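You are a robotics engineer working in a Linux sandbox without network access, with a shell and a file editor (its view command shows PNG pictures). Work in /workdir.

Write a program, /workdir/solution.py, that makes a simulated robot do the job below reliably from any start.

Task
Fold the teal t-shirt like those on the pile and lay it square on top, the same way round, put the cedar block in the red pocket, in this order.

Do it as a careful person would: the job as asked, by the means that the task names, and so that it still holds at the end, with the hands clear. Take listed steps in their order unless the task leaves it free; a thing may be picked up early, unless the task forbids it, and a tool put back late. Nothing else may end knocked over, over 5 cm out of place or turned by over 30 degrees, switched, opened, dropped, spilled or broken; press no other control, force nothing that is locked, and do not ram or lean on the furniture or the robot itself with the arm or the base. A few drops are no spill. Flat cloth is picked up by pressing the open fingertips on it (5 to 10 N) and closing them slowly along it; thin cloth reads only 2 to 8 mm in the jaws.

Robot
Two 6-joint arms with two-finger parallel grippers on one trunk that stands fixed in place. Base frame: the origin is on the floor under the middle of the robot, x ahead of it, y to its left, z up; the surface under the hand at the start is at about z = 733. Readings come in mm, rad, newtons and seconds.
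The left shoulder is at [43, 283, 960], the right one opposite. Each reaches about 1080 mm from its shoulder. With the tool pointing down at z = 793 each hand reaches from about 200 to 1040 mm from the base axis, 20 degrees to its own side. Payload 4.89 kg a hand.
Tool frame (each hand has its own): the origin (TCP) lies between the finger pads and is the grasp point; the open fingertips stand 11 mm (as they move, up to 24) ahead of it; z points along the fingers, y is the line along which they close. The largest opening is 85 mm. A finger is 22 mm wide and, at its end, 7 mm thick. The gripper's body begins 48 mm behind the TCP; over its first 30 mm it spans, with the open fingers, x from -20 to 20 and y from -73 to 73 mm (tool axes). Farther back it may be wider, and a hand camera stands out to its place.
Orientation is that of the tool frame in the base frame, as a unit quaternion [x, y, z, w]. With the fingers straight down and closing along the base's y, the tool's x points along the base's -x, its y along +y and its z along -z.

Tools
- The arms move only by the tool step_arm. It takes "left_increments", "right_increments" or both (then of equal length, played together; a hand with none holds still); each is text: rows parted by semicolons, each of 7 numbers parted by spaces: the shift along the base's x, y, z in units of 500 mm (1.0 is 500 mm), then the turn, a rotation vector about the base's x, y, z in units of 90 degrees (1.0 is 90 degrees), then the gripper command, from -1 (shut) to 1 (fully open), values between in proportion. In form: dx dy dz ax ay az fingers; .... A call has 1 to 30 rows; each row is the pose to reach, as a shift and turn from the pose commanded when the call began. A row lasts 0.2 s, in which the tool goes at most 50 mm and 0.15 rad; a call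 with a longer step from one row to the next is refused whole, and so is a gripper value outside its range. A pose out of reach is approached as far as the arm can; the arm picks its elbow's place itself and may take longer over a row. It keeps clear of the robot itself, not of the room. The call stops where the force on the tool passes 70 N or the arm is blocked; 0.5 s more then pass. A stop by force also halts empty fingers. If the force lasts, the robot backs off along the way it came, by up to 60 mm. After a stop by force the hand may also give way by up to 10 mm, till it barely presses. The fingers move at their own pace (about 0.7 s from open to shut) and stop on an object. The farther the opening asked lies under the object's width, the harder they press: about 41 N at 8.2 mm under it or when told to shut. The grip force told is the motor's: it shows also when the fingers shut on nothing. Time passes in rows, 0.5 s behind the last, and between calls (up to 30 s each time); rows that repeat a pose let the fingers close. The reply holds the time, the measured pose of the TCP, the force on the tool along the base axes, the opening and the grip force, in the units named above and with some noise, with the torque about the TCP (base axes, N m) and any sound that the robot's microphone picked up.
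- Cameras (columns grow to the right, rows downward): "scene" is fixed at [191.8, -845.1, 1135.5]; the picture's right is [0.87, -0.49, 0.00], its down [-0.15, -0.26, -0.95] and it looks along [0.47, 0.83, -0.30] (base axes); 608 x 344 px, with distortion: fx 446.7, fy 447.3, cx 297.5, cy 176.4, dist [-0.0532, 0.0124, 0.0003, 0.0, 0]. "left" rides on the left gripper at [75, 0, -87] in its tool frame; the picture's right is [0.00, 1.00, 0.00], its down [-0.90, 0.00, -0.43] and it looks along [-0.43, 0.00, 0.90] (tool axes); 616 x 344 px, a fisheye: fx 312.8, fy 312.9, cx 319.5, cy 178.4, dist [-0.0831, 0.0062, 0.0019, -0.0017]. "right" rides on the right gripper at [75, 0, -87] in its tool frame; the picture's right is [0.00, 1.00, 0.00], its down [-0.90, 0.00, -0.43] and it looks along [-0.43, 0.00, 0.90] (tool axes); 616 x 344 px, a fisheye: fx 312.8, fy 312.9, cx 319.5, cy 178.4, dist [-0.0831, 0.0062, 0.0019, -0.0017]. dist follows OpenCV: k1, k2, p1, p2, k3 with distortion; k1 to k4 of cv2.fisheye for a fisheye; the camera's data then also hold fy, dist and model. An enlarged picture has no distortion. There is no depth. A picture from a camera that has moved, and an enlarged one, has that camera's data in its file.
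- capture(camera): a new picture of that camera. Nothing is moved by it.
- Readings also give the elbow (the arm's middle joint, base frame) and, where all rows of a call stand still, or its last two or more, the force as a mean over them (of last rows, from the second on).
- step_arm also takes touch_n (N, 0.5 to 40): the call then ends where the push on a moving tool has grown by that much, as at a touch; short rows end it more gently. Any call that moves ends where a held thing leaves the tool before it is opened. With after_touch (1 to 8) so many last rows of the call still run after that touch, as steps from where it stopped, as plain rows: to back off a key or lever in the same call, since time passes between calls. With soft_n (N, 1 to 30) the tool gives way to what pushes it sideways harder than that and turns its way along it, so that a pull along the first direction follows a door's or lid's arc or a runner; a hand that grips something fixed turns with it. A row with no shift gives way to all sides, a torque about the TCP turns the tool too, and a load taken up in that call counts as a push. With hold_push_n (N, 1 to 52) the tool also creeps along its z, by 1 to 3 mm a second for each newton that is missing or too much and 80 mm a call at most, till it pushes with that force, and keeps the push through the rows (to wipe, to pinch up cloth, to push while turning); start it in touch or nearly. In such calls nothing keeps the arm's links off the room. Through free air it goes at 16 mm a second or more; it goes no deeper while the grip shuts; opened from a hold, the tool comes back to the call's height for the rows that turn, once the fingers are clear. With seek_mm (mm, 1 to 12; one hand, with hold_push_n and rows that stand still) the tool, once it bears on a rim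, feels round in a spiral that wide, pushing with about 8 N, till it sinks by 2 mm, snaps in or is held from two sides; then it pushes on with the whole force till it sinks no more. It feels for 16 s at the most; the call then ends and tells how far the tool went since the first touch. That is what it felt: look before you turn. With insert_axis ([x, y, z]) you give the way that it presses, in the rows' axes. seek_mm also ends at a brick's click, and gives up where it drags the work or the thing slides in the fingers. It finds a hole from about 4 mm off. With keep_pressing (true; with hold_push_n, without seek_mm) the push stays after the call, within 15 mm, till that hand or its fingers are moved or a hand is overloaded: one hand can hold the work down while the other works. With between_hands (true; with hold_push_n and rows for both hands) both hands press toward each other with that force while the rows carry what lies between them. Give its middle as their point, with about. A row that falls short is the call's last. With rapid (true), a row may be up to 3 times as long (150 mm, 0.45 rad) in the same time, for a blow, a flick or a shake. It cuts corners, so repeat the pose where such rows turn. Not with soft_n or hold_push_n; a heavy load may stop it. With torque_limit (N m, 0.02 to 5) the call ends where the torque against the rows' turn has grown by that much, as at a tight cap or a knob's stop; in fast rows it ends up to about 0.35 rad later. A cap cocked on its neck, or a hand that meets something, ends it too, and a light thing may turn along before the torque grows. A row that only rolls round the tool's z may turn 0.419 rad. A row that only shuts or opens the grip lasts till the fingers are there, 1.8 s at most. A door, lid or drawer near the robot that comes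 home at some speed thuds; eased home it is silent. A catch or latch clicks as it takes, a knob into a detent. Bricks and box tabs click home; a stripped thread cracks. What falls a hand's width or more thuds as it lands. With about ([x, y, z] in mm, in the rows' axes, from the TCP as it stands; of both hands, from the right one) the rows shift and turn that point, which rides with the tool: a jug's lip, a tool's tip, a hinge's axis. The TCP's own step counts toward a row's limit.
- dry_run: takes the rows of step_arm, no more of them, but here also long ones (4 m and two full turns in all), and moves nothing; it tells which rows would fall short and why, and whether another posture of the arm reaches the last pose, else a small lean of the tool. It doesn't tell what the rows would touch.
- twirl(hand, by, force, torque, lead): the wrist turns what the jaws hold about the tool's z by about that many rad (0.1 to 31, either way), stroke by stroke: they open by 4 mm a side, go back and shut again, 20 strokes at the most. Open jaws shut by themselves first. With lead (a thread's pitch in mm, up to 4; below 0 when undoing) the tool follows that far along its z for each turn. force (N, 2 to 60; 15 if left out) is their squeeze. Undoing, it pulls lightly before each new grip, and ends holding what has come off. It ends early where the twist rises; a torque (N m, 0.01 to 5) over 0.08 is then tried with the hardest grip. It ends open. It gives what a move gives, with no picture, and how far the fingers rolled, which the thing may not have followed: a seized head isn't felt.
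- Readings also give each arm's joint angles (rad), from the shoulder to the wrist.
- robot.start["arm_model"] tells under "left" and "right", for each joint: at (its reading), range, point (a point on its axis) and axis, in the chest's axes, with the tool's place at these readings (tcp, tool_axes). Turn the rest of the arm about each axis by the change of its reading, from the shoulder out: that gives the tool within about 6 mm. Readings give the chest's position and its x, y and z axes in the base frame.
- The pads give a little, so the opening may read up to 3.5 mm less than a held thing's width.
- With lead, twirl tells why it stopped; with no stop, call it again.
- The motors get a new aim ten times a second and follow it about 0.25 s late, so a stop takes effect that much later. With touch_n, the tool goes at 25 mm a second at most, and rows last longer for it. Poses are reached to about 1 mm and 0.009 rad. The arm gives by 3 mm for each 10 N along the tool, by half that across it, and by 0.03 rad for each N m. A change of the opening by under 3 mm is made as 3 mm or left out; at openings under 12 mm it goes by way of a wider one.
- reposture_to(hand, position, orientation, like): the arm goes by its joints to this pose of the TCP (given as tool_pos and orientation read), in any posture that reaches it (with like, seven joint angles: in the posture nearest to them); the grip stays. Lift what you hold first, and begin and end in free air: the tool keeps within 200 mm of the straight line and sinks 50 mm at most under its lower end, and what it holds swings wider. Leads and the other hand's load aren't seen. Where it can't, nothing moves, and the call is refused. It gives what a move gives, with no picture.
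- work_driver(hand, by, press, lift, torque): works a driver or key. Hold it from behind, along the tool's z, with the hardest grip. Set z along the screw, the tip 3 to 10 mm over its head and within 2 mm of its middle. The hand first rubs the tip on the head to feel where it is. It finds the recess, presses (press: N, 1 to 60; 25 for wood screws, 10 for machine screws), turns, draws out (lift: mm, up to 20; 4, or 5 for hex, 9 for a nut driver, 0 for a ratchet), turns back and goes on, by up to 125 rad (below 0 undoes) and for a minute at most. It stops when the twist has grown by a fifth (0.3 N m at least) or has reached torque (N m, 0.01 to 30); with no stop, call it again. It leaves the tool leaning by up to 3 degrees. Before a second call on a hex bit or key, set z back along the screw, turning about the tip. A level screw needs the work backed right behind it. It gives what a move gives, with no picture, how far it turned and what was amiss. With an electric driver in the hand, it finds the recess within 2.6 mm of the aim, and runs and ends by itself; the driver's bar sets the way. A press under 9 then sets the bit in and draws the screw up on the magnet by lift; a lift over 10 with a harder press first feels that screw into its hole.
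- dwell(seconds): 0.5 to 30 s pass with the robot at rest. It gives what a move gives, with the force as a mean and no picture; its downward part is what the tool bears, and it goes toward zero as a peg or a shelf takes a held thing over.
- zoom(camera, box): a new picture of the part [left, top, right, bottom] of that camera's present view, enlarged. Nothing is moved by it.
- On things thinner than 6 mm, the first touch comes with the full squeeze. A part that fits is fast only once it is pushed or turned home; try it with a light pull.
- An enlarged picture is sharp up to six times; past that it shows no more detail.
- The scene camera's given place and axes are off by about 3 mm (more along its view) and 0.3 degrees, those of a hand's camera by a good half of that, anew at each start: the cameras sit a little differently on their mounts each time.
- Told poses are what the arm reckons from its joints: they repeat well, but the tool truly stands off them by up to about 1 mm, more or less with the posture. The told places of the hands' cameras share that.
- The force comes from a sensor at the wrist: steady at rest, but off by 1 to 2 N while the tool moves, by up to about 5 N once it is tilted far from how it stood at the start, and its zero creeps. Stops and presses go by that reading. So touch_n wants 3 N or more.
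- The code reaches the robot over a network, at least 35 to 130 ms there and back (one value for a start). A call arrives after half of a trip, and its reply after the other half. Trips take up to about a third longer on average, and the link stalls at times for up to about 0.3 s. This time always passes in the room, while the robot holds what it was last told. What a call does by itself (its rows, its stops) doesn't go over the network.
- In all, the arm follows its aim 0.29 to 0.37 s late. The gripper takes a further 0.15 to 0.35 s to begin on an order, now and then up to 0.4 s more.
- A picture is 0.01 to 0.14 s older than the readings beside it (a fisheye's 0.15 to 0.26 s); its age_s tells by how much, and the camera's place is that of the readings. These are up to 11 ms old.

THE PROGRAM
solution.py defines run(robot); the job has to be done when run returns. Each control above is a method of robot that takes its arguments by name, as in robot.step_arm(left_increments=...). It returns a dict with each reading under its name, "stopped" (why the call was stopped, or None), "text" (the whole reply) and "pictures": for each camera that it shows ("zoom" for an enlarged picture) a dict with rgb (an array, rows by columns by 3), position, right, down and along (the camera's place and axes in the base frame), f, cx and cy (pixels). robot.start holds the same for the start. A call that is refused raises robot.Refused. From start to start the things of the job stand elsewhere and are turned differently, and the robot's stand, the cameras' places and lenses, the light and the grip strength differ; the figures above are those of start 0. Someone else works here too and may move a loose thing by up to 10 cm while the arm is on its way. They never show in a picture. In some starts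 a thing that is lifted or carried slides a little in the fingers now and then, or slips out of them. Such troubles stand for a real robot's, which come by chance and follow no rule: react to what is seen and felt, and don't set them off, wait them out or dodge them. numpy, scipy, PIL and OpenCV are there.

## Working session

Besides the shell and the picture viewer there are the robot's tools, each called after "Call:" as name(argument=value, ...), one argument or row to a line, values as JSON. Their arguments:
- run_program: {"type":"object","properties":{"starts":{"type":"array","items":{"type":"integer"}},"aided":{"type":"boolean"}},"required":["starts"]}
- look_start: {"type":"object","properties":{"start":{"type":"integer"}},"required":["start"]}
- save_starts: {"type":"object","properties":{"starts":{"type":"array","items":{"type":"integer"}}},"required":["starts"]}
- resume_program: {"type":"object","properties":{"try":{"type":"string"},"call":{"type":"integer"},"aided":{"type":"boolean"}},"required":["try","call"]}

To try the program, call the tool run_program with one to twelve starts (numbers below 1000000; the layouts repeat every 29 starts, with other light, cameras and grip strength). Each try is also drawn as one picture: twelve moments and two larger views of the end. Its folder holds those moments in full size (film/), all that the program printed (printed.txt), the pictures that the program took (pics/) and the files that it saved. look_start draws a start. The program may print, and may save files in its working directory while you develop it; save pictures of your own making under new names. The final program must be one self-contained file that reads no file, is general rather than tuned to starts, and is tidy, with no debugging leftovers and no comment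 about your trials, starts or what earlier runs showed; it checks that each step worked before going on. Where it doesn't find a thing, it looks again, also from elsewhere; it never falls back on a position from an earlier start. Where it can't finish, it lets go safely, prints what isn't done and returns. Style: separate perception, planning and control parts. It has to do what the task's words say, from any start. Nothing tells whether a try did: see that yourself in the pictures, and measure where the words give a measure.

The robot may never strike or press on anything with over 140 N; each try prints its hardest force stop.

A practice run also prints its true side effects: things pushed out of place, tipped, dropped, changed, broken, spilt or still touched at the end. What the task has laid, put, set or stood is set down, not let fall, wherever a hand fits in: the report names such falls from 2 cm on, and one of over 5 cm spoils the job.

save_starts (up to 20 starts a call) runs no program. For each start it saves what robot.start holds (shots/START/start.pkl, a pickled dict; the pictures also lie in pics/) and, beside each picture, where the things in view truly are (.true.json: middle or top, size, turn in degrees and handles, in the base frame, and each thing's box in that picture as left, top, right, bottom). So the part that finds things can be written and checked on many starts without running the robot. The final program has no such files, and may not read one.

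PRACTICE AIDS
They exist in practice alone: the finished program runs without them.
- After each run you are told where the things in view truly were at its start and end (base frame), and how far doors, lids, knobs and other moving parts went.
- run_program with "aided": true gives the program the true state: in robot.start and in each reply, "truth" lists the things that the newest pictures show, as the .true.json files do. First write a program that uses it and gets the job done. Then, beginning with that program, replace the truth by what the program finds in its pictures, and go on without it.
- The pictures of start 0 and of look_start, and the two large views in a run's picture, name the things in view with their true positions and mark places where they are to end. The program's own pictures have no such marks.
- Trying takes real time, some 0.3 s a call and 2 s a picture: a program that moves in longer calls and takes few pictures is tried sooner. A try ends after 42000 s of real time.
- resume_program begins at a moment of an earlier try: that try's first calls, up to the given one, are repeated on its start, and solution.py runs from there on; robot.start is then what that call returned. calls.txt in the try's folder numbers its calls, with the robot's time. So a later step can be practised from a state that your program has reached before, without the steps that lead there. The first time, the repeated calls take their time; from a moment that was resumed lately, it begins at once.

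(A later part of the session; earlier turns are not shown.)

View /workdir/runs/002_start1/pics/000_scene.png

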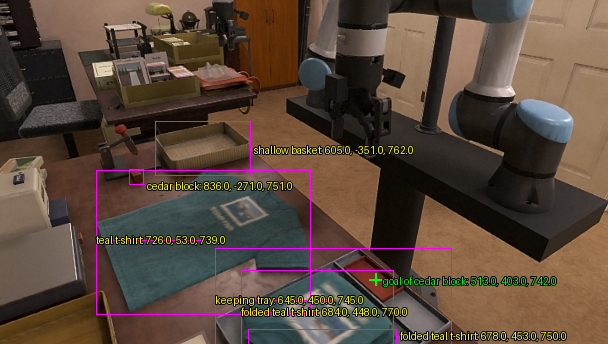

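```bash
cd /workdir; mkdir -p dev; cat > dev/tab.py <<'E'
import json,glob,pickle,numpy as np
from PIL import Image, ImageDraw
for s in range(29):
    th={}
    for c in ['scene','left','right']:
        d=json.load(open(f'shots/{s}/pics/000_{c}.true.json'))
        k=0
        for t in d['things']:
            n=t['name']
            if n.startswith('folded'): n=n+str(t['centre'][2])
            th[n]=t
    st=pickle.load(open(f'shots/{s}/start.pkl','rb'))
    print('==',s,st['left_tool_pos'],st['right_tool_pos'],'cam',st['pictures']['scene']['position'])
    for n,t in th.items():
        t={k:v for k,v in t.items() if k not in('box','name')}
        if 'shirt' in n or 'cedar' in n or 'pocket' in n or 'tray' in n:
            if 'own_corners' in t: t.pop('corners')
            print('   ',n,json.dumps(t).replace('.0',''))
    print('    others:',[(n,[int(x) for x in t.get('centre',[0,0])[:2]]) for n,t in th.items() if not('shirt' in n or 'cedar' in n or 'pocket' in n or 'tray' in n)])
for g in range(6):
    im=Image.new('RGB',(616*3,344*5))
    for i in range(5):
        s=g*5+i
        if s>28: break
        st=pickle.load(open(f'shots/{s}/start.pkl','rb'))
        for j,c in enumerate(['scene','left','right']):
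            a=Image.fromarray(st['pictures'][c]['rgb']); ImageDraw.Draw(a).text((5,5),f'{s} {c}',fill='yellow')
            im.paste(a,(616*j,344*i))
    im.save(f'dev/mont{g}.jpg',quality=88)
E
python3 dev/tab.py
```

```text
== 0 [708.6, 205.7, 972.1] [584.0, -359.9, 1022.0] cam [ 191.8 -845.1 1135.5]
    teal t-shirt {"centre": [723, -76, 735], "top_z": 753, "own_corners": [[936, -265, 734], [920, 31, 734], [638, 187, 735], [582, -314, 735]], "lies_open": 1, "neck": [521, -54, 734]}
    cedar block {"centre": [792, -404, 747], "size": [26, 40, 28], "yaw": 161, "tilt": 0, "foot_top_z": [733, 761]}
    red pocket {"top": [553, 334, 738], "size": [104, 56], "yaw": -95}
    folded teal t-shirt766.0 {"centre": [728, 354, 766], "corners": [[610, 291, 768], [810, 254, 771], [823, 440, 773], [620, 430, 768]], "top_z": 777}
    folded teal t-shirt746.0 {"centre": [723, 360, 746], "corners": [[602, 302, 749], [799, 258, 753], [821, 441, 754], [618, 440, 750]], "top_z": 756}
    keeping tray {"centre": [690, 362, 741], "size": [240, 340, 16], "yaw": -95, "tilt": 0, "foot_top_z": [733, 749]}
    others: [('shallow basket', [552, -463]), ('sleeved postcard', [927, 265]), ('numbering press knob', [773, -522]), ('numbering press', [777, -523]), ('lot ticket', [947, 433]), ('desk right top drawer', [600, -334])]
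== 1 [533.0, 333.1, 1022.1] [399.3, -588.0, 1034.6] cam [ 930.1  794.9 1284.9]
    teal t-shirt {"centre": [726, 53, 739], "top_z": 744, "own_corners": [[968, -98, 738], [946, 234, 739], [595, 298, 740], [627, -206, 740]], "lies_open": 1, "neck": [523, 40, 738]}
    cedar block {"centre": [836, -271, 751], "size": [26, 40, 28], "yaw": -175, "tilt": 0, "foot_top_z": [737, 765]}
    red pocket {"top": [513, 403, 742], "size": [104, 56], "yaw": -87}
    folded teal t-shirt770.0 {"centre": [684, 448, 770], "corners": [[576, 368, 772], [779, 361, 775], [766, 547, 777], [565, 507, 772]], "top_z": 781}
    keeping tray {"centre": [645, 450, 745], "size": [240, 340, 16], "yaw": -87, "tilt": 0, "foot_top_z": [737, 753]}
    folded teal t-shirt750.0 {"centre": [678, 453, 750], "corners": [[566, 379, 752], [768, 362, 757], [789, 521, 756], [563, 517, 753]], "top_z": 760}
    others: [('shallow basket', [605, -351])]
== 2 [612.4, 263.7, 1073.7] [638.7, -310.9, 983.1] cam [ 310.   889.8 1169.6]
    teal t-shirt {"centre": [741, -44, 742], "top_z": 764, "own_corners": [[942, -243, 741], [993, 87, 741], [653, 210, 741], [584, -263, 741]], "lies_open": 1, "neck": [552, -35, 741]}
    cedar block {"centre": [784, -365, 753], "size": [26, 40, 28], "yaw": 159, "tilt": 0, "foot_top_z": [739, 767]}
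    red pocket {"top": [578, 369, 744], "size": [104, 56], "yaw": -97}
    folded teal t-shirt773.0 {"centre": [754, 384, 773], "corners": [[634, 324, 774], [834, 283, 777], [851, 468, 779], [647, 462, 775]], "top_z": 783}
    keeping tray {"centre": [716, 393, 747], "size": [240, 340, 16], "yaw": -97, "tilt": 0, "foot_top_z": [739, 755]}
    folded teal t-shirt753.0 {"centre": [749, 391, 753], "corners": [[823, 286, 759], [870, 440, 758], [646, 473, 756], [627, 336, 755]], "top_z": 763}
    others: [('shallow basket', [578, -428]), ('numbering press knob', [800, -486]), ('numbering press', [803, -486]), ('desk right top drawer', [625, -299])]
== 3 [526.3, 193.1, 1032.6] [696.9, -372.5, 1035.1] cam [ 302.  -783.7 1200.8]
    teal t-shirt {"centre": [829, -24, 733], "top_z": 738, "own_corners": [[1049, -205, 733], [1071, 127, 733], [731, 236, 734], [698, -268, 734]], "lies_open": 1, "neck": [626, -10, 732]}
    cedar block {"centre": [896, -345, 745], "size": [26, 40, 28], "yaw": 177, "tilt": 0, "foot_top_z": [731, 759]}
    red pocket {"top": [637, 373, 736], "size": [104, 56], "yaw": -92}
    keeping tray {"centre": [773, 409, 739], "size": [240, 340, 16], "yaw": -92, "tilt": 0, "foot_top_z": [731, 747]}
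    folded teal t-shirt764.0 {"centre": [811, 404, 764], "corners": [[697, 333, 766], [899, 309, 769], [901, 495, 771], [698, 472, 766]], "top_z": 775}
    others: [('shallow basket', [686, -435]), ('numbering press knob', [912, -466]), ('numbering press', [916, -466])]
== 4 [685.7, 424.5, 1033.8] [604.4, -263.7, 1034.4] cam [ 270.5  869.6 1257.2]
    teal t-shirt {"centre": [784, 34, 723], "top_z": 746, "own_corners": [[552, 198, 722], [555, -135, 723], [908, -208, 723], [903, 278, 722]], "lies_open": 1, "neck": [972, 45, 722]}
    cedar block {"centre": [859, -292, 735], "size": [26, 40, 28], "yaw": 176, "tilt": 0, "foot_top_z": [721, 749]}
    red pocket {"top": [580, 411, 726], "size": [104, 56], "yaw": -96}
    folded teal t-shirt754.0 {"centre": [756, 429, 754], "corners": [[637, 367, 756], [837, 328, 759], [852, 514, 761], [648, 506, 756]], "top_z": 765}
    folded teal t-shirt734.0 {"centre": [750, 435, 734], "corners": [[826, 332, 741], [849, 515, 742], [647, 517, 738], [629, 379, 737]], "top_z": 744}
    keeping tray {"centre": [718, 437, 729], "size": [240, 340, 16], "yaw": -96, "tilt": 0, "foot_top_z": [721, 737]}
    others: [('shallow basket', [622, -364]), ('numbering press knob', [846, -412]), ('sleeved postcard', [958, 382]), ('numbering press', [850, -412]), ('library seal press lever', [905, 737]), ('lot ticket', [969, 552])]
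== 5 [549.9, 287.7, 996.9] [581.3, -270.8, 1062.2] cam [1058.6  712.4 1106.1]
    teal t-shirt {"centre": [669, -17, 740], "top_z": 745, "own_corners": [[903, -180, 739], [898, 153, 740], [550, 233, 740], [558, -272, 740]], "lies_open": 1, "neck": [466, -21, 739]}
    cedar block {"centre": [679, -335, 751], "size": [26, 40, 28], "yaw": 175, "tilt": 0, "foot_top_z": [737, 765]}
    red pocket {"top": [509, 363, 742], "size": [104, 56], "yaw": -97}
    folded teal t-shirt771.0 {"centre": [685, 377, 771], "corners": [[565, 317, 773], [764, 274, 776], [783, 459, 778], [579, 456, 773]], "top_z": 782}
    keeping tray {"centre": [647, 386, 745], "size": [240, 340, 16], "yaw": -97, "tilt": 0, "foot_top_z": [737, 753]}
    folded teal t-shirt751.0 {"centre": [680, 383, 751], "corners": [[753, 278, 758], [781, 461, 759], [578, 467, 754], [557, 329, 753]], "top_z": 761}
    others: [('numbering press knob', [724, -463]), ('shallow basket', [502, -405]), ('numbering press', [728, -463]), ('sleeved postcard', [872, 325])]
== 6 [512.1, 332.5, 1032.9] [639.8, -136.9, 975.8] cam [ 730.1  943.8 1119.1]
    teal t-shirt {"centre": [711, 52, 733], "top_z": 761, "own_corners": [[513, 67, 750], [513, -153, 732], [870, -173, 733], [772, 322, 733]], "lies_open": 1, "neck": [908, 92, 732]}
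    cedar block {"centre": [798, -257, 744], "size": [26, 40, 28], "yaw": 179, "tilt": 0, "foot_top_z": [730, 758]}
    red pocket {"top": [452, 399, 735], "size": [104, 56], "yaw": -84}
    folded teal t-shirt764.0 {"centre": [620, 452, 764], "corners": [[516, 367, 766], [720, 370, 769], [697, 555, 771], [499, 506, 766]], "top_z": 775}
    keeping tray {"centre": [581, 452, 738], "size": [240, 340, 16], "yaw": -84, "tilt": 0, "foot_top_z": [730, 746]}
    folded teal t-shirt744.0 {"centre": [614, 457, 744], "corners": [[708, 371, 751], [694, 555, 752], [496, 516, 747], [506, 378, 746]], "top_z": 754}
    others: [('shallow basket', [626, -364]), ('numbering press knob', [855, -369]), ('numbering press', [858, -369]), ('desk right top drawer', [589, -234]), ('postal scale tare key', [981, 11]), ('sleeved postcard', [814, 432])]
== 7 [686.8, 293.1, 970.0] [607.8, -262.5, 1051.3] cam [  241.6 -1106.3  1418.3]
    teal t-shirt {"centre": [844, -64, 738], "top_z": 743, "own_corners": [[1069, -240, 737], [1083, 93, 738], [740, 193, 738], [719, -311, 738]], "lies_open": 1, "neck": [642, -56, 737]}
    cedar block {"centre": [889, -389, 749], "size": [26, 40, 28], "yaw": -177, "tilt": 0, "foot_top_z": [735, 763]}
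    red pocket {"top": [661, 294, 740], "size": [104, 56], "yaw": -92}
    keeping tray {"centre": [796, 329, 743], "size": [240, 340, 16], "yaw": -92, "tilt": 0, "foot_top_z": [735, 751]}
    folded teal t-shirt769.0 {"centre": [835, 323, 769], "corners": [[720, 253, 771], [922, 228, 774], [925, 414, 776], [722, 393, 771]], "top_z": 780}
    folded teal t-shirt749.0 {"centre": [829, 329, 749], "corners": [[711, 265, 751], [910, 230, 756], [922, 415, 757], [720, 404, 752]], "top_z": 759}
    others: [('shallow basket', [698, -460]), ('sleeved postcard', [1029, 288])]
== 8 [685.6, 426.8, 1001.3] [541.8, -144.5, 1022.1] cam [ 898.1 1233.5 1315.6]
    teal t-shirt {"centre": [712, 48, 735], "top_z": 775, "own_corners": [[476, 195, 733], [494, -138, 733], [865, -141, 733], [821, 292, 734]], "lies_open": 0.95, "neck": [898, 57, 755]}
    cedar block {"centre": [754, -291, 745], "size": [26, 40, 28], "yaw": -172, "tilt": 0, "foot_top_z": [731, 759]}
    red pocket {"top": [515, 431, 736], "size": [104, 56], "yaw": -93}
    folded teal t-shirt765.0 {"centre": [690, 458, 765], "corners": [[574, 390, 767], [776, 363, 770], [780, 549, 772], [577, 529, 767]], "top_z": 775}
    folded teal t-shirt745.0 {"centre": [684, 464, 745], "corners": [[566, 401, 747], [764, 365, 752], [778, 550, 752], [576, 540, 748]], "top_z": 755}
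    keeping tray {"centre": [651, 465, 739], "size": [240, 340, 16], "yaw": -93, "tilt": 0, "foot_top_z": [731, 747]}
    others: [('sleeved postcard', [889, 386]), ('shallow basket', [548, -358]), ('lot ticket', [902, 556]), ('library seal press lever', [839, 741]), ('numbering press knob', [772, -407]), ('library seal press seal die', [866, 739]), ('library seal press', [866, 739])]
== 9 [593.5, 161.5, 1031.3] [615.1, -307.4, 992.5] cam [  99.  -741.5 1227.3]
    teal t-shirt {"centre": [781, -103, 732], "top_z": 737, "own_corners": [[1017, -264, 732], [1009, 69, 732], [661, 147, 733], [672, -358, 733]], "lies_open": 1, "neck": [578, -107, 732]}
    cedar block {"centre": [850, -427, 744], "size": [26, 40, 28], "yaw": 146, "tilt": 0, "foot_top_z": [730, 758]}
    red pocket {"top": [615, 284, 735], "size": [104, 56], "yaw": -93}
    keeping tray {"centre": [751, 316, 738], "size": [240, 340, 16], "yaw": -93, "tilt": 0, "foot_top_z": [730, 746]}
    folded teal t-shirt764.0 {"centre": [790, 309, 764], "corners": [[673, 242, 765], [875, 212, 768], [881, 399, 770], [678, 381, 766]], "top_z": 774}
    folded teal t-shirt744.0 {"centre": [784, 315, 744], "corners": [[665, 254, 746], [863, 215, 750], [902, 371, 749], [676, 392, 747]], "top_z": 754}
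    others: [('shallow basket', [617, -491]), ('numbering press knob', [839, -548]), ('numbering press', [843, -548]), ('desk right top drawer', [664, -362])]
== 10 [608.5, 499.5, 1070.7] [641.8, -79.0, 1003.4] cam [ 298.6 1038.4 1111.6]
    teal t-shirt {"centre": [816, 201, 739], "top_z": 744, "own_corners": [[552, 310, 738], [628, -14, 739], [985, -19, 740], [870, 473, 740]], "lies_open": 1, "neck": [1013, 247, 738]}
    cedar block {"centre": [884, -111, 751], "size": [26, 40, 28], "yaw": -174, "tilt": 0, "foot_top_z": [737, 765]}
    red pocket {"top": [574, 548, 742], "size": [104, 56], "yaw": -85}
    folded teal t-shirt770.0 {"centre": [743, 599, 770], "corners": [[637, 515, 772], [841, 516, 775], [820, 701, 777], [622, 654, 772]], "top_z": 781}
    keeping tray {"centre": [704, 600, 745], "size": [240, 340, 16], "yaw": -85, "tilt": 0, "foot_top_z": [737, 753]}
    folded teal t-shirt750.0 {"centre": [736, 604, 750], "corners": [[830, 517, 757], [845, 676, 756], [619, 664, 753], [628, 525, 752]], "top_z": 760}
    others: [('shallow basket', [719, -215]), ('numbering press knob', [947, -227]), ('desk right top drawer', [739, -79]), ('numbering press', [951, -227])]
== 11 [630.8, 451.0, 1030.0] [418.1, -555.1, 1125.8] cam [ 887.6  946.8 1189.1]
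    teal t-shirt {"centre": [728, 108, 740], "top_z": 745, "own_corners": [[959, -59, 739], [960, 274, 740], [614, 361, 740], [613, -144, 740]], "lies_open": 1, "neck": [525, 109, 739]}
    cedar block {"centre": [813, -212, 751], "size": [26, 40, 28], "yaw": 177, "tilt": 0, "foot_top_z": [737, 765]}
    red pocket {"top": [500, 484, 742], "size": [104, 56], "yaw": -92}
    folded teal t-shirt771.0 {"centre": [674, 515, 771], "corners": [[762, 421, 776], [763, 607, 778], [560, 584, 773], [560, 444, 773]], "top_z": 782}
    folded teal t-shirt751.0 {"centre": [668, 521, 751], "corners": [[751, 423, 758], [784, 580, 757], [558, 594, 754], [551, 455, 753]], "top_z": 761}
    keeping tray {"centre": [635, 520, 745], "size": [240, 340, 16], "yaw": -92, "tilt": 0, "foot_top_z": [737, 753]}
    others: [('sleeved postcard', [880, 475]), ('lot ticket', [876, 645]), ('library seal press lever', [794, 823])]
== 12 [619.1, 467.6, 1051.8] [544.7, -133.2, 1020.4] cam [  304.7 -1047.7  1307.4]
    teal t-shirt {"centre": [701, 125, 724], "top_z": 754, "own_corners": [[471, 292, 722], [469, -40, 723], [819, -82, 724], [819, 375, 723]], "lies_open": 1, "neck": [901, 121, 722]}
    cedar block {"centre": [815, -176, 735], "size": [26, 40, 28], "yaw": -174, "tilt": 0, "foot_top_z": [721, 749]}
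    red pocket {"top": [448, 424, 726], "size": [104, 56], "yaw": -81}
    folded teal t-shirt754.0 {"centre": [613, 485, 754], "corners": [[514, 395, 756], [717, 409, 759], [684, 592, 761], [489, 532, 756]], "top_z": 765}
    folded teal t-shirt734.0 {"centre": [606, 490, 734], "corners": [[503, 405, 737], [705, 409, 741], [710, 569, 740], [485, 543, 738]], "top_z": 744}
    keeping tray {"centre": [574, 484, 729], "size": [240, 340, 16], "yaw": -81, "tilt": 0, "foot_top_z": [721, 737]}
    others: [('shallow basket', [607, -276]), ('sleeved postcard', [813, 503]), ('numbering press knob', [840, -299]), ('lot ticket', [795, 672]), ('library seal press lever', [700, 843])]
== 13 [622.2, 240.5, 1040.8] [532.0, -177.5, 1032.6] cam [ 987.9  806.  1132.3]
    teal t-shirt {"centre": [716, 37, 734], "top_z": 752, "own_corners": [[477, 188, 733], [556, -43, 746], [832, -209, 732], [818, 292, 734]], "lies_open": 1, "neck": [917, 44, 733]}
    cedar block {"centre": [753, -289, 745], "size": [26, 40, 28], "yaw": 177, "tilt": 0, "foot_top_z": [731, 759]}
    red pocket {"top": [492, 384, 736], "size": [104, 56], "yaw": -87}
    folded teal t-shirt765.0 {"centre": [662, 430, 765], "corners": [[555, 349, 766], [758, 344, 769], [743, 529, 771], [543, 488, 767]], "top_z": 775}
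    folded teal t-shirt745.0 {"centre": [656, 435, 745], "corners": [[545, 360, 747], [747, 345, 751], [767, 504, 750], [540, 499, 748]], "top_z": 755}
    keeping tray {"centre": [623, 432, 739], "size": [240, 340, 16], "yaw": -87, "tilt": 0, "foot_top_z": [731, 747]}
    others: [('shallow basket', [586, -375]), ('sleeved postcard', [865, 400]), ('numbering press knob', [817, -401])]
== 14 [618.4, 276.3, 1012.8] [663.1, -194.2, 976.8] cam [ 368.3 -786.8 1233.1]
    teal t-shirt {"centre": [704, 25, 734], "top_z": 739, "own_corners": [[936, -142, 733], [936, 191, 734], [590, 277, 735], [589, -228, 735]], "lies_open": 1, "neck": [501, 25, 733]}
    cedar block {"centre": [762, -290, 746], "size": [26, 40, 28], "yaw": -171, "tilt": 0, "foot_top_z": [732, 760]}
    red pocket {"top": [481, 413, 737], "size": [104, 56], "yaw": -89}
    folded teal t-shirt765.0 {"centre": [654, 451, 765], "corners": [[543, 375, 767], [746, 361, 770], [739, 547, 772], [537, 515, 767]], "top_z": 776}
    folded teal t-shirt745.0 {"centre": [647, 457, 745], "corners": [[734, 363, 752], [736, 548, 753], [535, 525, 748], [534, 386, 747]], "top_z": 755}
    keeping tray {"centre": [615, 455, 740], "size": [240, 340, 16], "yaw": -89, "tilt": 0, "foot_top_z": [732, 748]}
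    others: [('shallow basket', [595, -384]), ('numbering press knob', [823, -409]), ('numbering press', [826, -409]), ('sleeved postcard', [856, 392]), ('desk right top drawer', [623, -249]), ('postal scale tare key', [983, -43]), ('postage printer print key', [1083, -192])]
== 15 [706.2, 229.3, 1001.7] [642.8, -337.9, 964.1] cam [  72.2 -653.9 1204.8]
    teal t-shirt {"centre": [810, -28, 730], "top_z": 735, "own_corners": [[607, 173, 730], [555, -156, 730], [884, -295, 731], [962, 204, 731]], "lies_open": 1, "neck": [1010, -59, 730]}
    cedar block {"centre": [824, -349, 742], "size": [26, 40, 28], "yaw": 174, "tilt": 0, "foot_top_z": [728, 756]}
    red pocket {"top": [626, 380, 733], "size": [104, 56], "yaw": -98}
    folded teal t-shirt762.0 {"centre": [802, 390, 762], "corners": [[680, 333, 763], [879, 286, 766], [902, 471, 768], [698, 472, 764]], "top_z": 772}
    keeping tray {"centre": [764, 400, 736], "size": [240, 340, 16], "yaw": -98, "tilt": 0, "foot_top_z": [728, 744]}
    folded teal t-shirt742.0 {"centre": [797, 396, 742], "corners": [[868, 290, 748], [899, 472, 749], [697, 483, 745], [673, 346, 744]], "top_z": 752}
    others: [('shallow basket', [629, -414]), ('numbering press knob', [850, -473]), ('numbering press', [854, -473]), ('desk right top drawer', [677, -285]), ('sleeved postcard', [1002, 315])]
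== 16 [552.8, 313.5, 956.8] [415.3, -600.4, 1005.6] cam [  412.2 -1070.6  1077.1]
    teal t-shirt {"centre": [853, 19, 727], "top_z": 754, "own_corners": [[1078, -159, 726], [1086, 174, 726], [740, 264, 726], [767, -61, 746]], "lies_open": 0.98, "neck": [651, 14, 726]}
    cedar block {"centre": [928, -311, 738], "size": [26, 40, 28], "yaw": 175, "tilt": 0, "foot_top_z": [724, 752]}
    red pocket {"top": [647, 391, 729], "size": [104, 56], "yaw": -89}
    keeping tray {"centre": [780, 433, 732], "size": [240, 340, 16], "yaw": -89, "tilt": 0, "foot_top_z": [724, 740]}
    folded teal t-shirt758.0 {"centre": [819, 430, 758], "corners": [[708, 354, 759], [911, 340, 762], [904, 526, 764], [702, 493, 760]], "top_z": 768}
    folded teal t-shirt738.0 {"centre": [813, 435, 738], "corners": [[699, 365, 740], [900, 342, 744], [901, 527, 745], [700, 504, 741]], "top_z": 748}
    others: []
== 17 [527.4, 338.6, 1068.9] [553.7, -89.8, 1051.0] cam [  55.8  893.3 1124.7]
    teal t-shirt {"centre": [728, 82, 742], "top_z": 747, "own_corners": [[541, 299, 741], [463, -25, 742], [780, -190, 743], [898, 301, 743]], "lies_open": 1, "neck": [925, 35, 741]}
    cedar block {"centre": [805, -242, 754], "size": [26, 40, 28], "yaw": 174, "tilt": 0, "foot_top_z": [740, 768]}
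    red pocket {"top": [522, 486, 745], "size": [104, 56], "yaw": -94}
    folded teal t-shirt773.0 {"centre": [697, 508, 773], "corners": [[579, 443, 775], [780, 410, 778], [790, 596, 780], [587, 582, 775]], "top_z": 784}
    keeping tray {"centre": [658, 516, 748], "size": [240, 340, 16], "yaw": -94, "tilt": 0, "foot_top_z": [740, 756]}
    folded teal t-shirt753.0 {"centre": [691, 514, 753], "corners": [[769, 413, 760], [788, 597, 761], [585, 593, 757], [571, 455, 756]], "top_z": 763}
    others: [('shallow basket', [564, -334]), ('numbering press knob', [795, -358])]
== 18 [548.7, 388.3, 1072.0] [544.8, -131.0, 1048.2] cam [ 396.2  973.5 1198.3]
    teal t-shirt {"centre": [842, 108, 742], "top_z": 747, "own_corners": [[1076, -56, 741], [1072, 277, 742], [724, 359, 743], [731, -146, 743]], "lies_open": 1, "neck": [640, 105, 741]}
    cedar block {"centre": [898, -214, 753], "size": [26, 40, 28], "yaw": 166, "tilt": 0, "foot_top_z": [739, 767]}
    red pocket {"top": [634, 479, 744], "size": [104, 56], "yaw": -88}
    keeping tray {"centre": [766, 523, 747], "size": [240, 340, 16], "yaw": -88, "tilt": 0, "foot_top_z": [739, 755]}
    folded teal t-shirt773.0 {"centre": [806, 520, 773], "corners": [[696, 443, 775], [899, 432, 778], [889, 618, 780], [688, 582, 775]], "top_z": 784}
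    folded teal t-shirt753.0 {"centre": [799, 526, 753], "corners": [[687, 453, 755], [888, 434, 760], [886, 619, 761], [685, 592, 756]], "top_z": 763}
    others: [('shallow basket', [724, -298])]
== 19 [462.2, 398.4, 1011.9] [553.4, -88.3, 1049.3] cam [ 199.5 1042.2 1073.3]
    teal t-shirt {"centre": [721, 168, 732], "top_z": 738, "own_corners": [[459, 283, 732], [528, -43, 733], [885, -55, 733], [781, 439, 733]], "lies_open": 1, "neck": [919, 210, 732]}
    cedar block {"centre": [829, -140, 744], "size": [26, 40, 28], "yaw": -177, "tilt": 0, "foot_top_z": [730, 758]}
    red pocket {"top": [460, 530, 735], "size": [104, 56], "yaw": -86}
    keeping tray {"centre": [591, 578, 738], "size": [240, 340, 16], "yaw": -86, "tilt": 0, "foot_top_z": [730, 746]}
    folded teal t-shirt764.0 {"centre": [630, 577, 764], "corners": [[523, 496, 766], [727, 491, 769], [710, 677, 771], [511, 634, 766]], "top_z": 774}
    folded teal t-shirt744.0 {"centre": [623, 582, 744], "corners": [[715, 493, 751], [707, 678, 751], [508, 645, 747], [513, 506, 746]], "top_z": 754}
    others: [('shallow basket', [627, -224]), ('numbering press knob', [861, -257])]
== 20 [523.0, 361.4, 954.3] [589.9, -204.8, 1009.9] cam [ 789.5  897.5 1246. ]
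    teal t-shirt {"centre": [663, 73, 724], "top_z": 746, "own_corners": [[889, -94, 723], [886, 236, 723], [537, 315, 723], [669, -42, 741]], "lies_open": 0.96, "neck": [459, 60, 723]}
    cedar block {"centre": [717, -253, 735], "size": [26, 40, 28], "yaw": -154, "tilt": 0, "foot_top_z": [721, 749]}
    red pocket {"top": [441, 450, 726], "size": [104, 56], "yaw": -90}
    folded teal t-shirt755.0 {"centre": [614, 484, 755], "corners": [[501, 411, 756], [704, 392, 759], [701, 578, 761], [499, 551, 757]], "top_z": 765}
    keeping tray {"centre": [575, 489, 729], "size": [240, 340, 16], "yaw": -90, "tilt": 0, "foot_top_z": [721, 737]}
    folded teal t-shirt735.0 {"centre": [608, 490, 735], "corners": [[492, 422, 737], [693, 394, 741], [698, 579, 742], [497, 561, 738]], "top_z": 745}
    others: [('shallow basket', [534, -339]), ('numbering press knob', [760, -373]), ('numbering press', [764, -373]), ('sleeved postcard', [823, 426]), ('desk right top drawer', [567, -206]), ('lot ticket', [824, 596])]
== 21 [499.4, 343.6, 1048.2] [558.4, -50.3, 1047.3] cam [ 961.6  919.6 1041. ]
    teal t-shirt {"centre": [661, 125, 737], "top_z": 759, "own_corners": [[415, 269, 736], [446, -63, 737], [779, -100, 748], [752, 386, 737]], "lies_open": 1, "neck": [862, 142, 736]}
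    cedar block {"centre": [762, -183, 749], "size": [26, 40, 28], "yaw": 146, "tilt": 0, "foot_top_z": [735, 763]}
    red pocket {"top": [414, 483, 740], "size": [104, 56], "yaw": -88}
    folded teal t-shirt768.0 {"centre": [586, 525, 768], "corners": [[477, 447, 770], [680, 437, 773], [669, 623, 775], [468, 586, 770]], "top_z": 779}
    keeping tray {"centre": [547, 528, 743], "size": [240, 340, 16], "yaw": -88, "tilt": 0, "foot_top_z": [735, 751]}
    folded teal t-shirt748.0 {"centre": [580, 530, 748], "corners": [[668, 439, 755], [666, 624, 756], [466, 597, 752], [467, 458, 751]], "top_z": 758}
    others: [('shallow basket', [550, -287]), ('numbering press knob', [778, -307])]
== 22 [530.4, 181.9, 1070.3] [618.5, -216.3, 987.2] cam [ 249.4  852.6 1280.8]
    teal t-shirt {"centre": [747, -40, 733], "top_z": 758, "own_corners": [[559, 178, 731], [487, -147, 732], [808, -305, 732], [876, 62, 753]], "lies_open": 0.99, "neck": [947, -77, 731]}
    cedar block {"centre": [807, -348, 744], "size": [26, 40, 28], "yaw": 177, "tilt": 0, "foot_top_z": [730, 758]}
    red pocket {"top": [535, 391, 735], "size": [104, 56], "yaw": -92}
    folded teal t-shirt763.0 {"centre": [709, 420, 763], "corners": [[594, 350, 765], [796, 325, 768], [799, 511, 770], [596, 490, 765]], "top_z": 774}
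    keeping tray {"centre": [670, 426, 738], "size": [240, 340, 16], "yaw": -92, "tilt": 0, "foot_top_z": [730, 746]}
    folded teal t-shirt743.0 {"centre": [703, 426, 743], "corners": [[785, 328, 750], [796, 513, 751], [594, 500, 747], [585, 362, 746]], "top_z": 753}
    others: [('shallow basket', [615, -393]), ('numbering press knob', [840, -470]), ('desk right top drawer', [646, -303]), ('numbering press', [843, -470])]
== 23 [541.9, 144.3, 1013.4] [572.4, -350.6, 1030.8] cam [ 586.1 1213.5 1308.1]
    teal t-shirt {"centre": [680, -73, 735], "top_z": 740, "own_corners": [[909, -243, 734], [914, 90, 735], [569, 181, 735], [562, -324, 735]], "lies_open": 1, "neck": [477, -70, 734]}
    cedar block {"centre": [713, -398, 746], "size": [26, 40, 28], "yaw": 170, "tilt": 0, "foot_top_z": [732, 760]}
    red pocket {"top": [515, 334, 737], "size": [104, 56], "yaw": -97}
    folded teal t-shirt766.0 {"centre": [691, 348, 766], "corners": [[571, 288, 768], [770, 246, 771], [788, 432, 773], [584, 427, 768]], "top_z": 777}
    keeping tray {"centre": [653, 357, 740], "size": [240, 340, 16], "yaw": -97, "tilt": 0, "foot_top_z": [732, 748]}
    folded teal t-shirt746.0 {"centre": [685, 354, 746], "corners": [[759, 250, 753], [807, 403, 751], [583, 438, 749], [563, 300, 748]], "top_z": 756}
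    others: [('shallow basket', [507, -475]), ('numbering press knob', [733, -519]), ('numbering press', [737, -520])]
== 24 [500.5, 388.1, 1049.4] [554.9, -79.9, 1043.5] cam [ 141.4 1048.5 1054.9]
    teal t-shirt {"centre": [643, 189, 724], "top_z": 743, "own_corners": [[886, 38, 722], [860, 370, 723], [505, 424, 723], [543, 60, 738]], "lies_open": 1, "neck": [446, 165, 722]}
    cedar block {"centre": [779, -120, 735], "size": [26, 40, 28], "yaw": 172, "tilt": 0, "foot_top_z": [721, 749]}
    red pocket {"top": [390, 540, 726], "size": [104, 56], "yaw": -82}
    folded teal t-shirt754.0 {"centre": [556, 600, 754], "corners": [[455, 511, 756], [659, 522, 759], [629, 705, 761], [433, 649, 756]], "top_z": 765}
    keeping tray {"centre": [517, 599, 729], "size": [240, 340, 16], "yaw": -82, "tilt": 0, "foot_top_z": [721, 737]}
    folded teal t-shirt734.0 {"centre": [549, 604, 734], "corners": [[445, 521, 737], [647, 522, 741], [626, 706, 742], [429, 659, 738]], "top_z": 744}
    others: [('shallow basket', [571, -230]), ('numbering press knob', [800, -234]), ('numbering press', [804, -234])]
== 25 [536.4, 376.7, 1004.1] [438.2, -508.5, 1039.8] cam [ 766.6 -910.9 1303.8]
    teal t-shirt {"centre": [793, 223, 723], "top_z": 750, "own_corners": [[534, 337, 723], [603, 12, 723], [962, 4, 724], [859, 471, 732]], "lies_open": 1, "neck": [987, 270, 723]}
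    cedar block {"centre": [894, -86, 735], "size": [26, 40, 28], "yaw": -154, "tilt": 0, "foot_top_z": [721, 749]}
    red pocket {"top": [536, 553, 726], "size": [104, 56], "yaw": -82}
    keeping tray {"centre": [663, 612, 729], "size": [240, 340, 16], "yaw": -82, "tilt": 0, "foot_top_z": [721, 737]}
    folded teal t-shirt755.0 {"centre": [702, 613, 755], "corners": [[602, 524, 756], [805, 535, 759], [775, 719, 761], [579, 662, 757]], "top_z": 765}
    folded teal t-shirt735.0 {"centre": [695, 618, 735], "corners": [[592, 534, 737], [794, 536, 741], [772, 720, 742], [575, 672, 738]], "top_z": 745}
    others: []
== 26 [534.5, 169.3, 959.7] [597.4, -209.2, 1051.6] cam [ 195.8 -821.2 1087.3]
    teal t-shirt {"centre": [660, -15, 724], "top_z": 754, "own_corners": [[780, -72, 731], [911, 122, 723], [576, 247, 724], [520, -255, 724]], "lies_open": 1, "neck": [461, 5, 723]}
    cedar block {"centre": [691, -338, 735], "size": [26, 40, 28], "yaw": 180, "tilt": 0, "foot_top_z": [721, 749]}
    red pocket {"top": [480, 370, 726], "size": [104, 56], "yaw": -97}
    folded teal t-shirt755.0 {"centre": [656, 385, 755], "corners": [[735, 284, 759], [753, 469, 761], [549, 464, 757], [536, 325, 756]], "top_z": 765}
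    keeping tray {"centre": [618, 394, 729], "size": [240, 340, 16], "yaw": -97, "tilt": 0, "foot_top_z": [721, 737]}
    folded teal t-shirt735.0 {"centre": [650, 392, 735], "corners": [[724, 288, 741], [750, 471, 742], [547, 474, 738], [528, 337, 737]], "top_z": 745}
    others: [('numbering press knob', [740, -460]), ('shallow basket', [516, -427]), ('sleeved postcard', [847, 335]), ('numbering press', [744, -460])]
== 27 [610.9, 359.7, 971.7] [540.3, -149.2, 1050.6] cam [ 207.4  935.8 1238.6]
    teal t-shirt {"centre": [649, 67, 724], "top_z": 748, "own_corners": [[873, -110, 723], [861, 149, 724], [551, 326, 723], [522, -178, 724]], "lies_open": 1, "neck": [449, 79, 723]}
    cedar block {"centre": [764, -246, 735], "size": [26, 40, 28], "yaw": 177, "tilt": 0, "foot_top_z": [721, 749]}
    red pocket {"top": [412, 435, 726], "size": [104, 56], "yaw": -87}
    folded teal t-shirt755.0 {"centre": [583, 478, 755], "corners": [[474, 399, 756], [678, 391, 759], [665, 577, 761], [465, 538, 757]], "top_z": 765}
    folded teal t-shirt735.0 {"centre": [577, 484, 735], "corners": [[666, 393, 741], [662, 578, 742], [462, 549, 738], [465, 410, 737]], "top_z": 745}
    keeping tray {"centre": [544, 481, 729], "size": [240, 340, 16], "yaw": -87, "tilt": 0, "foot_top_z": [721, 737]}
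    others: [('sleeved postcard', [788, 441]), ('shallow basket', [559, -345]), ('lot ticket', [776, 610]), ('numbering press knob', [787, -361]), ('library seal press lever', [687, 784])]
== 28 [622.1, 440.7, 972.5] [637.1, -134.0, 1021.7] cam [  22.5  826.9 1255.7]
    teal t-shirt {"centre": [679, 69, 736], "top_z": 741, "own_corners": [[460, 253, 735], [435, -79, 736], [774, -191, 737], [812, 312, 737]], "lies_open": 1, "neck": [881, 54, 735]}
    cedar block {"centre": [784, -240, 748], "size": [26, 40, 28], "yaw": -164, "tilt": 0, "foot_top_z": [734, 762]}
    red pocket {"top": [429, 423, 739], "size": [104, 56], "yaw": -85}
    folded teal t-shirt767.0 {"centre": [599, 473, 767], "corners": [[493, 390, 769], [697, 389, 772], [677, 574, 774], [479, 529, 769]], "top_z": 778}
    folded teal t-shirt747.0 {"centre": [592, 478, 747], "corners": [[483, 400, 749], [685, 390, 754], [674, 575, 755], [475, 539, 750]], "top_z": 757}
    keeping tray {"centre": [560, 474, 742], "size": [240, 340, 16], "yaw": -85, "tilt": 0, "foot_top_z": [734, 750]}
    others: [('sleeved postcard', [805, 442]), ('lot ticket', [794, 612]), ('numbering press knob', [800, -360]), ('shallow basket', [572, -342]), ('library seal press lever', [705, 787]), ('numbering press', [804, -360]), ('library seal press seal die', [732, 788]), ('library seal press', [732, 788]), ('postal scale tare key', [948, 12]), ('postage printer print key', [1052, -133])]
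```

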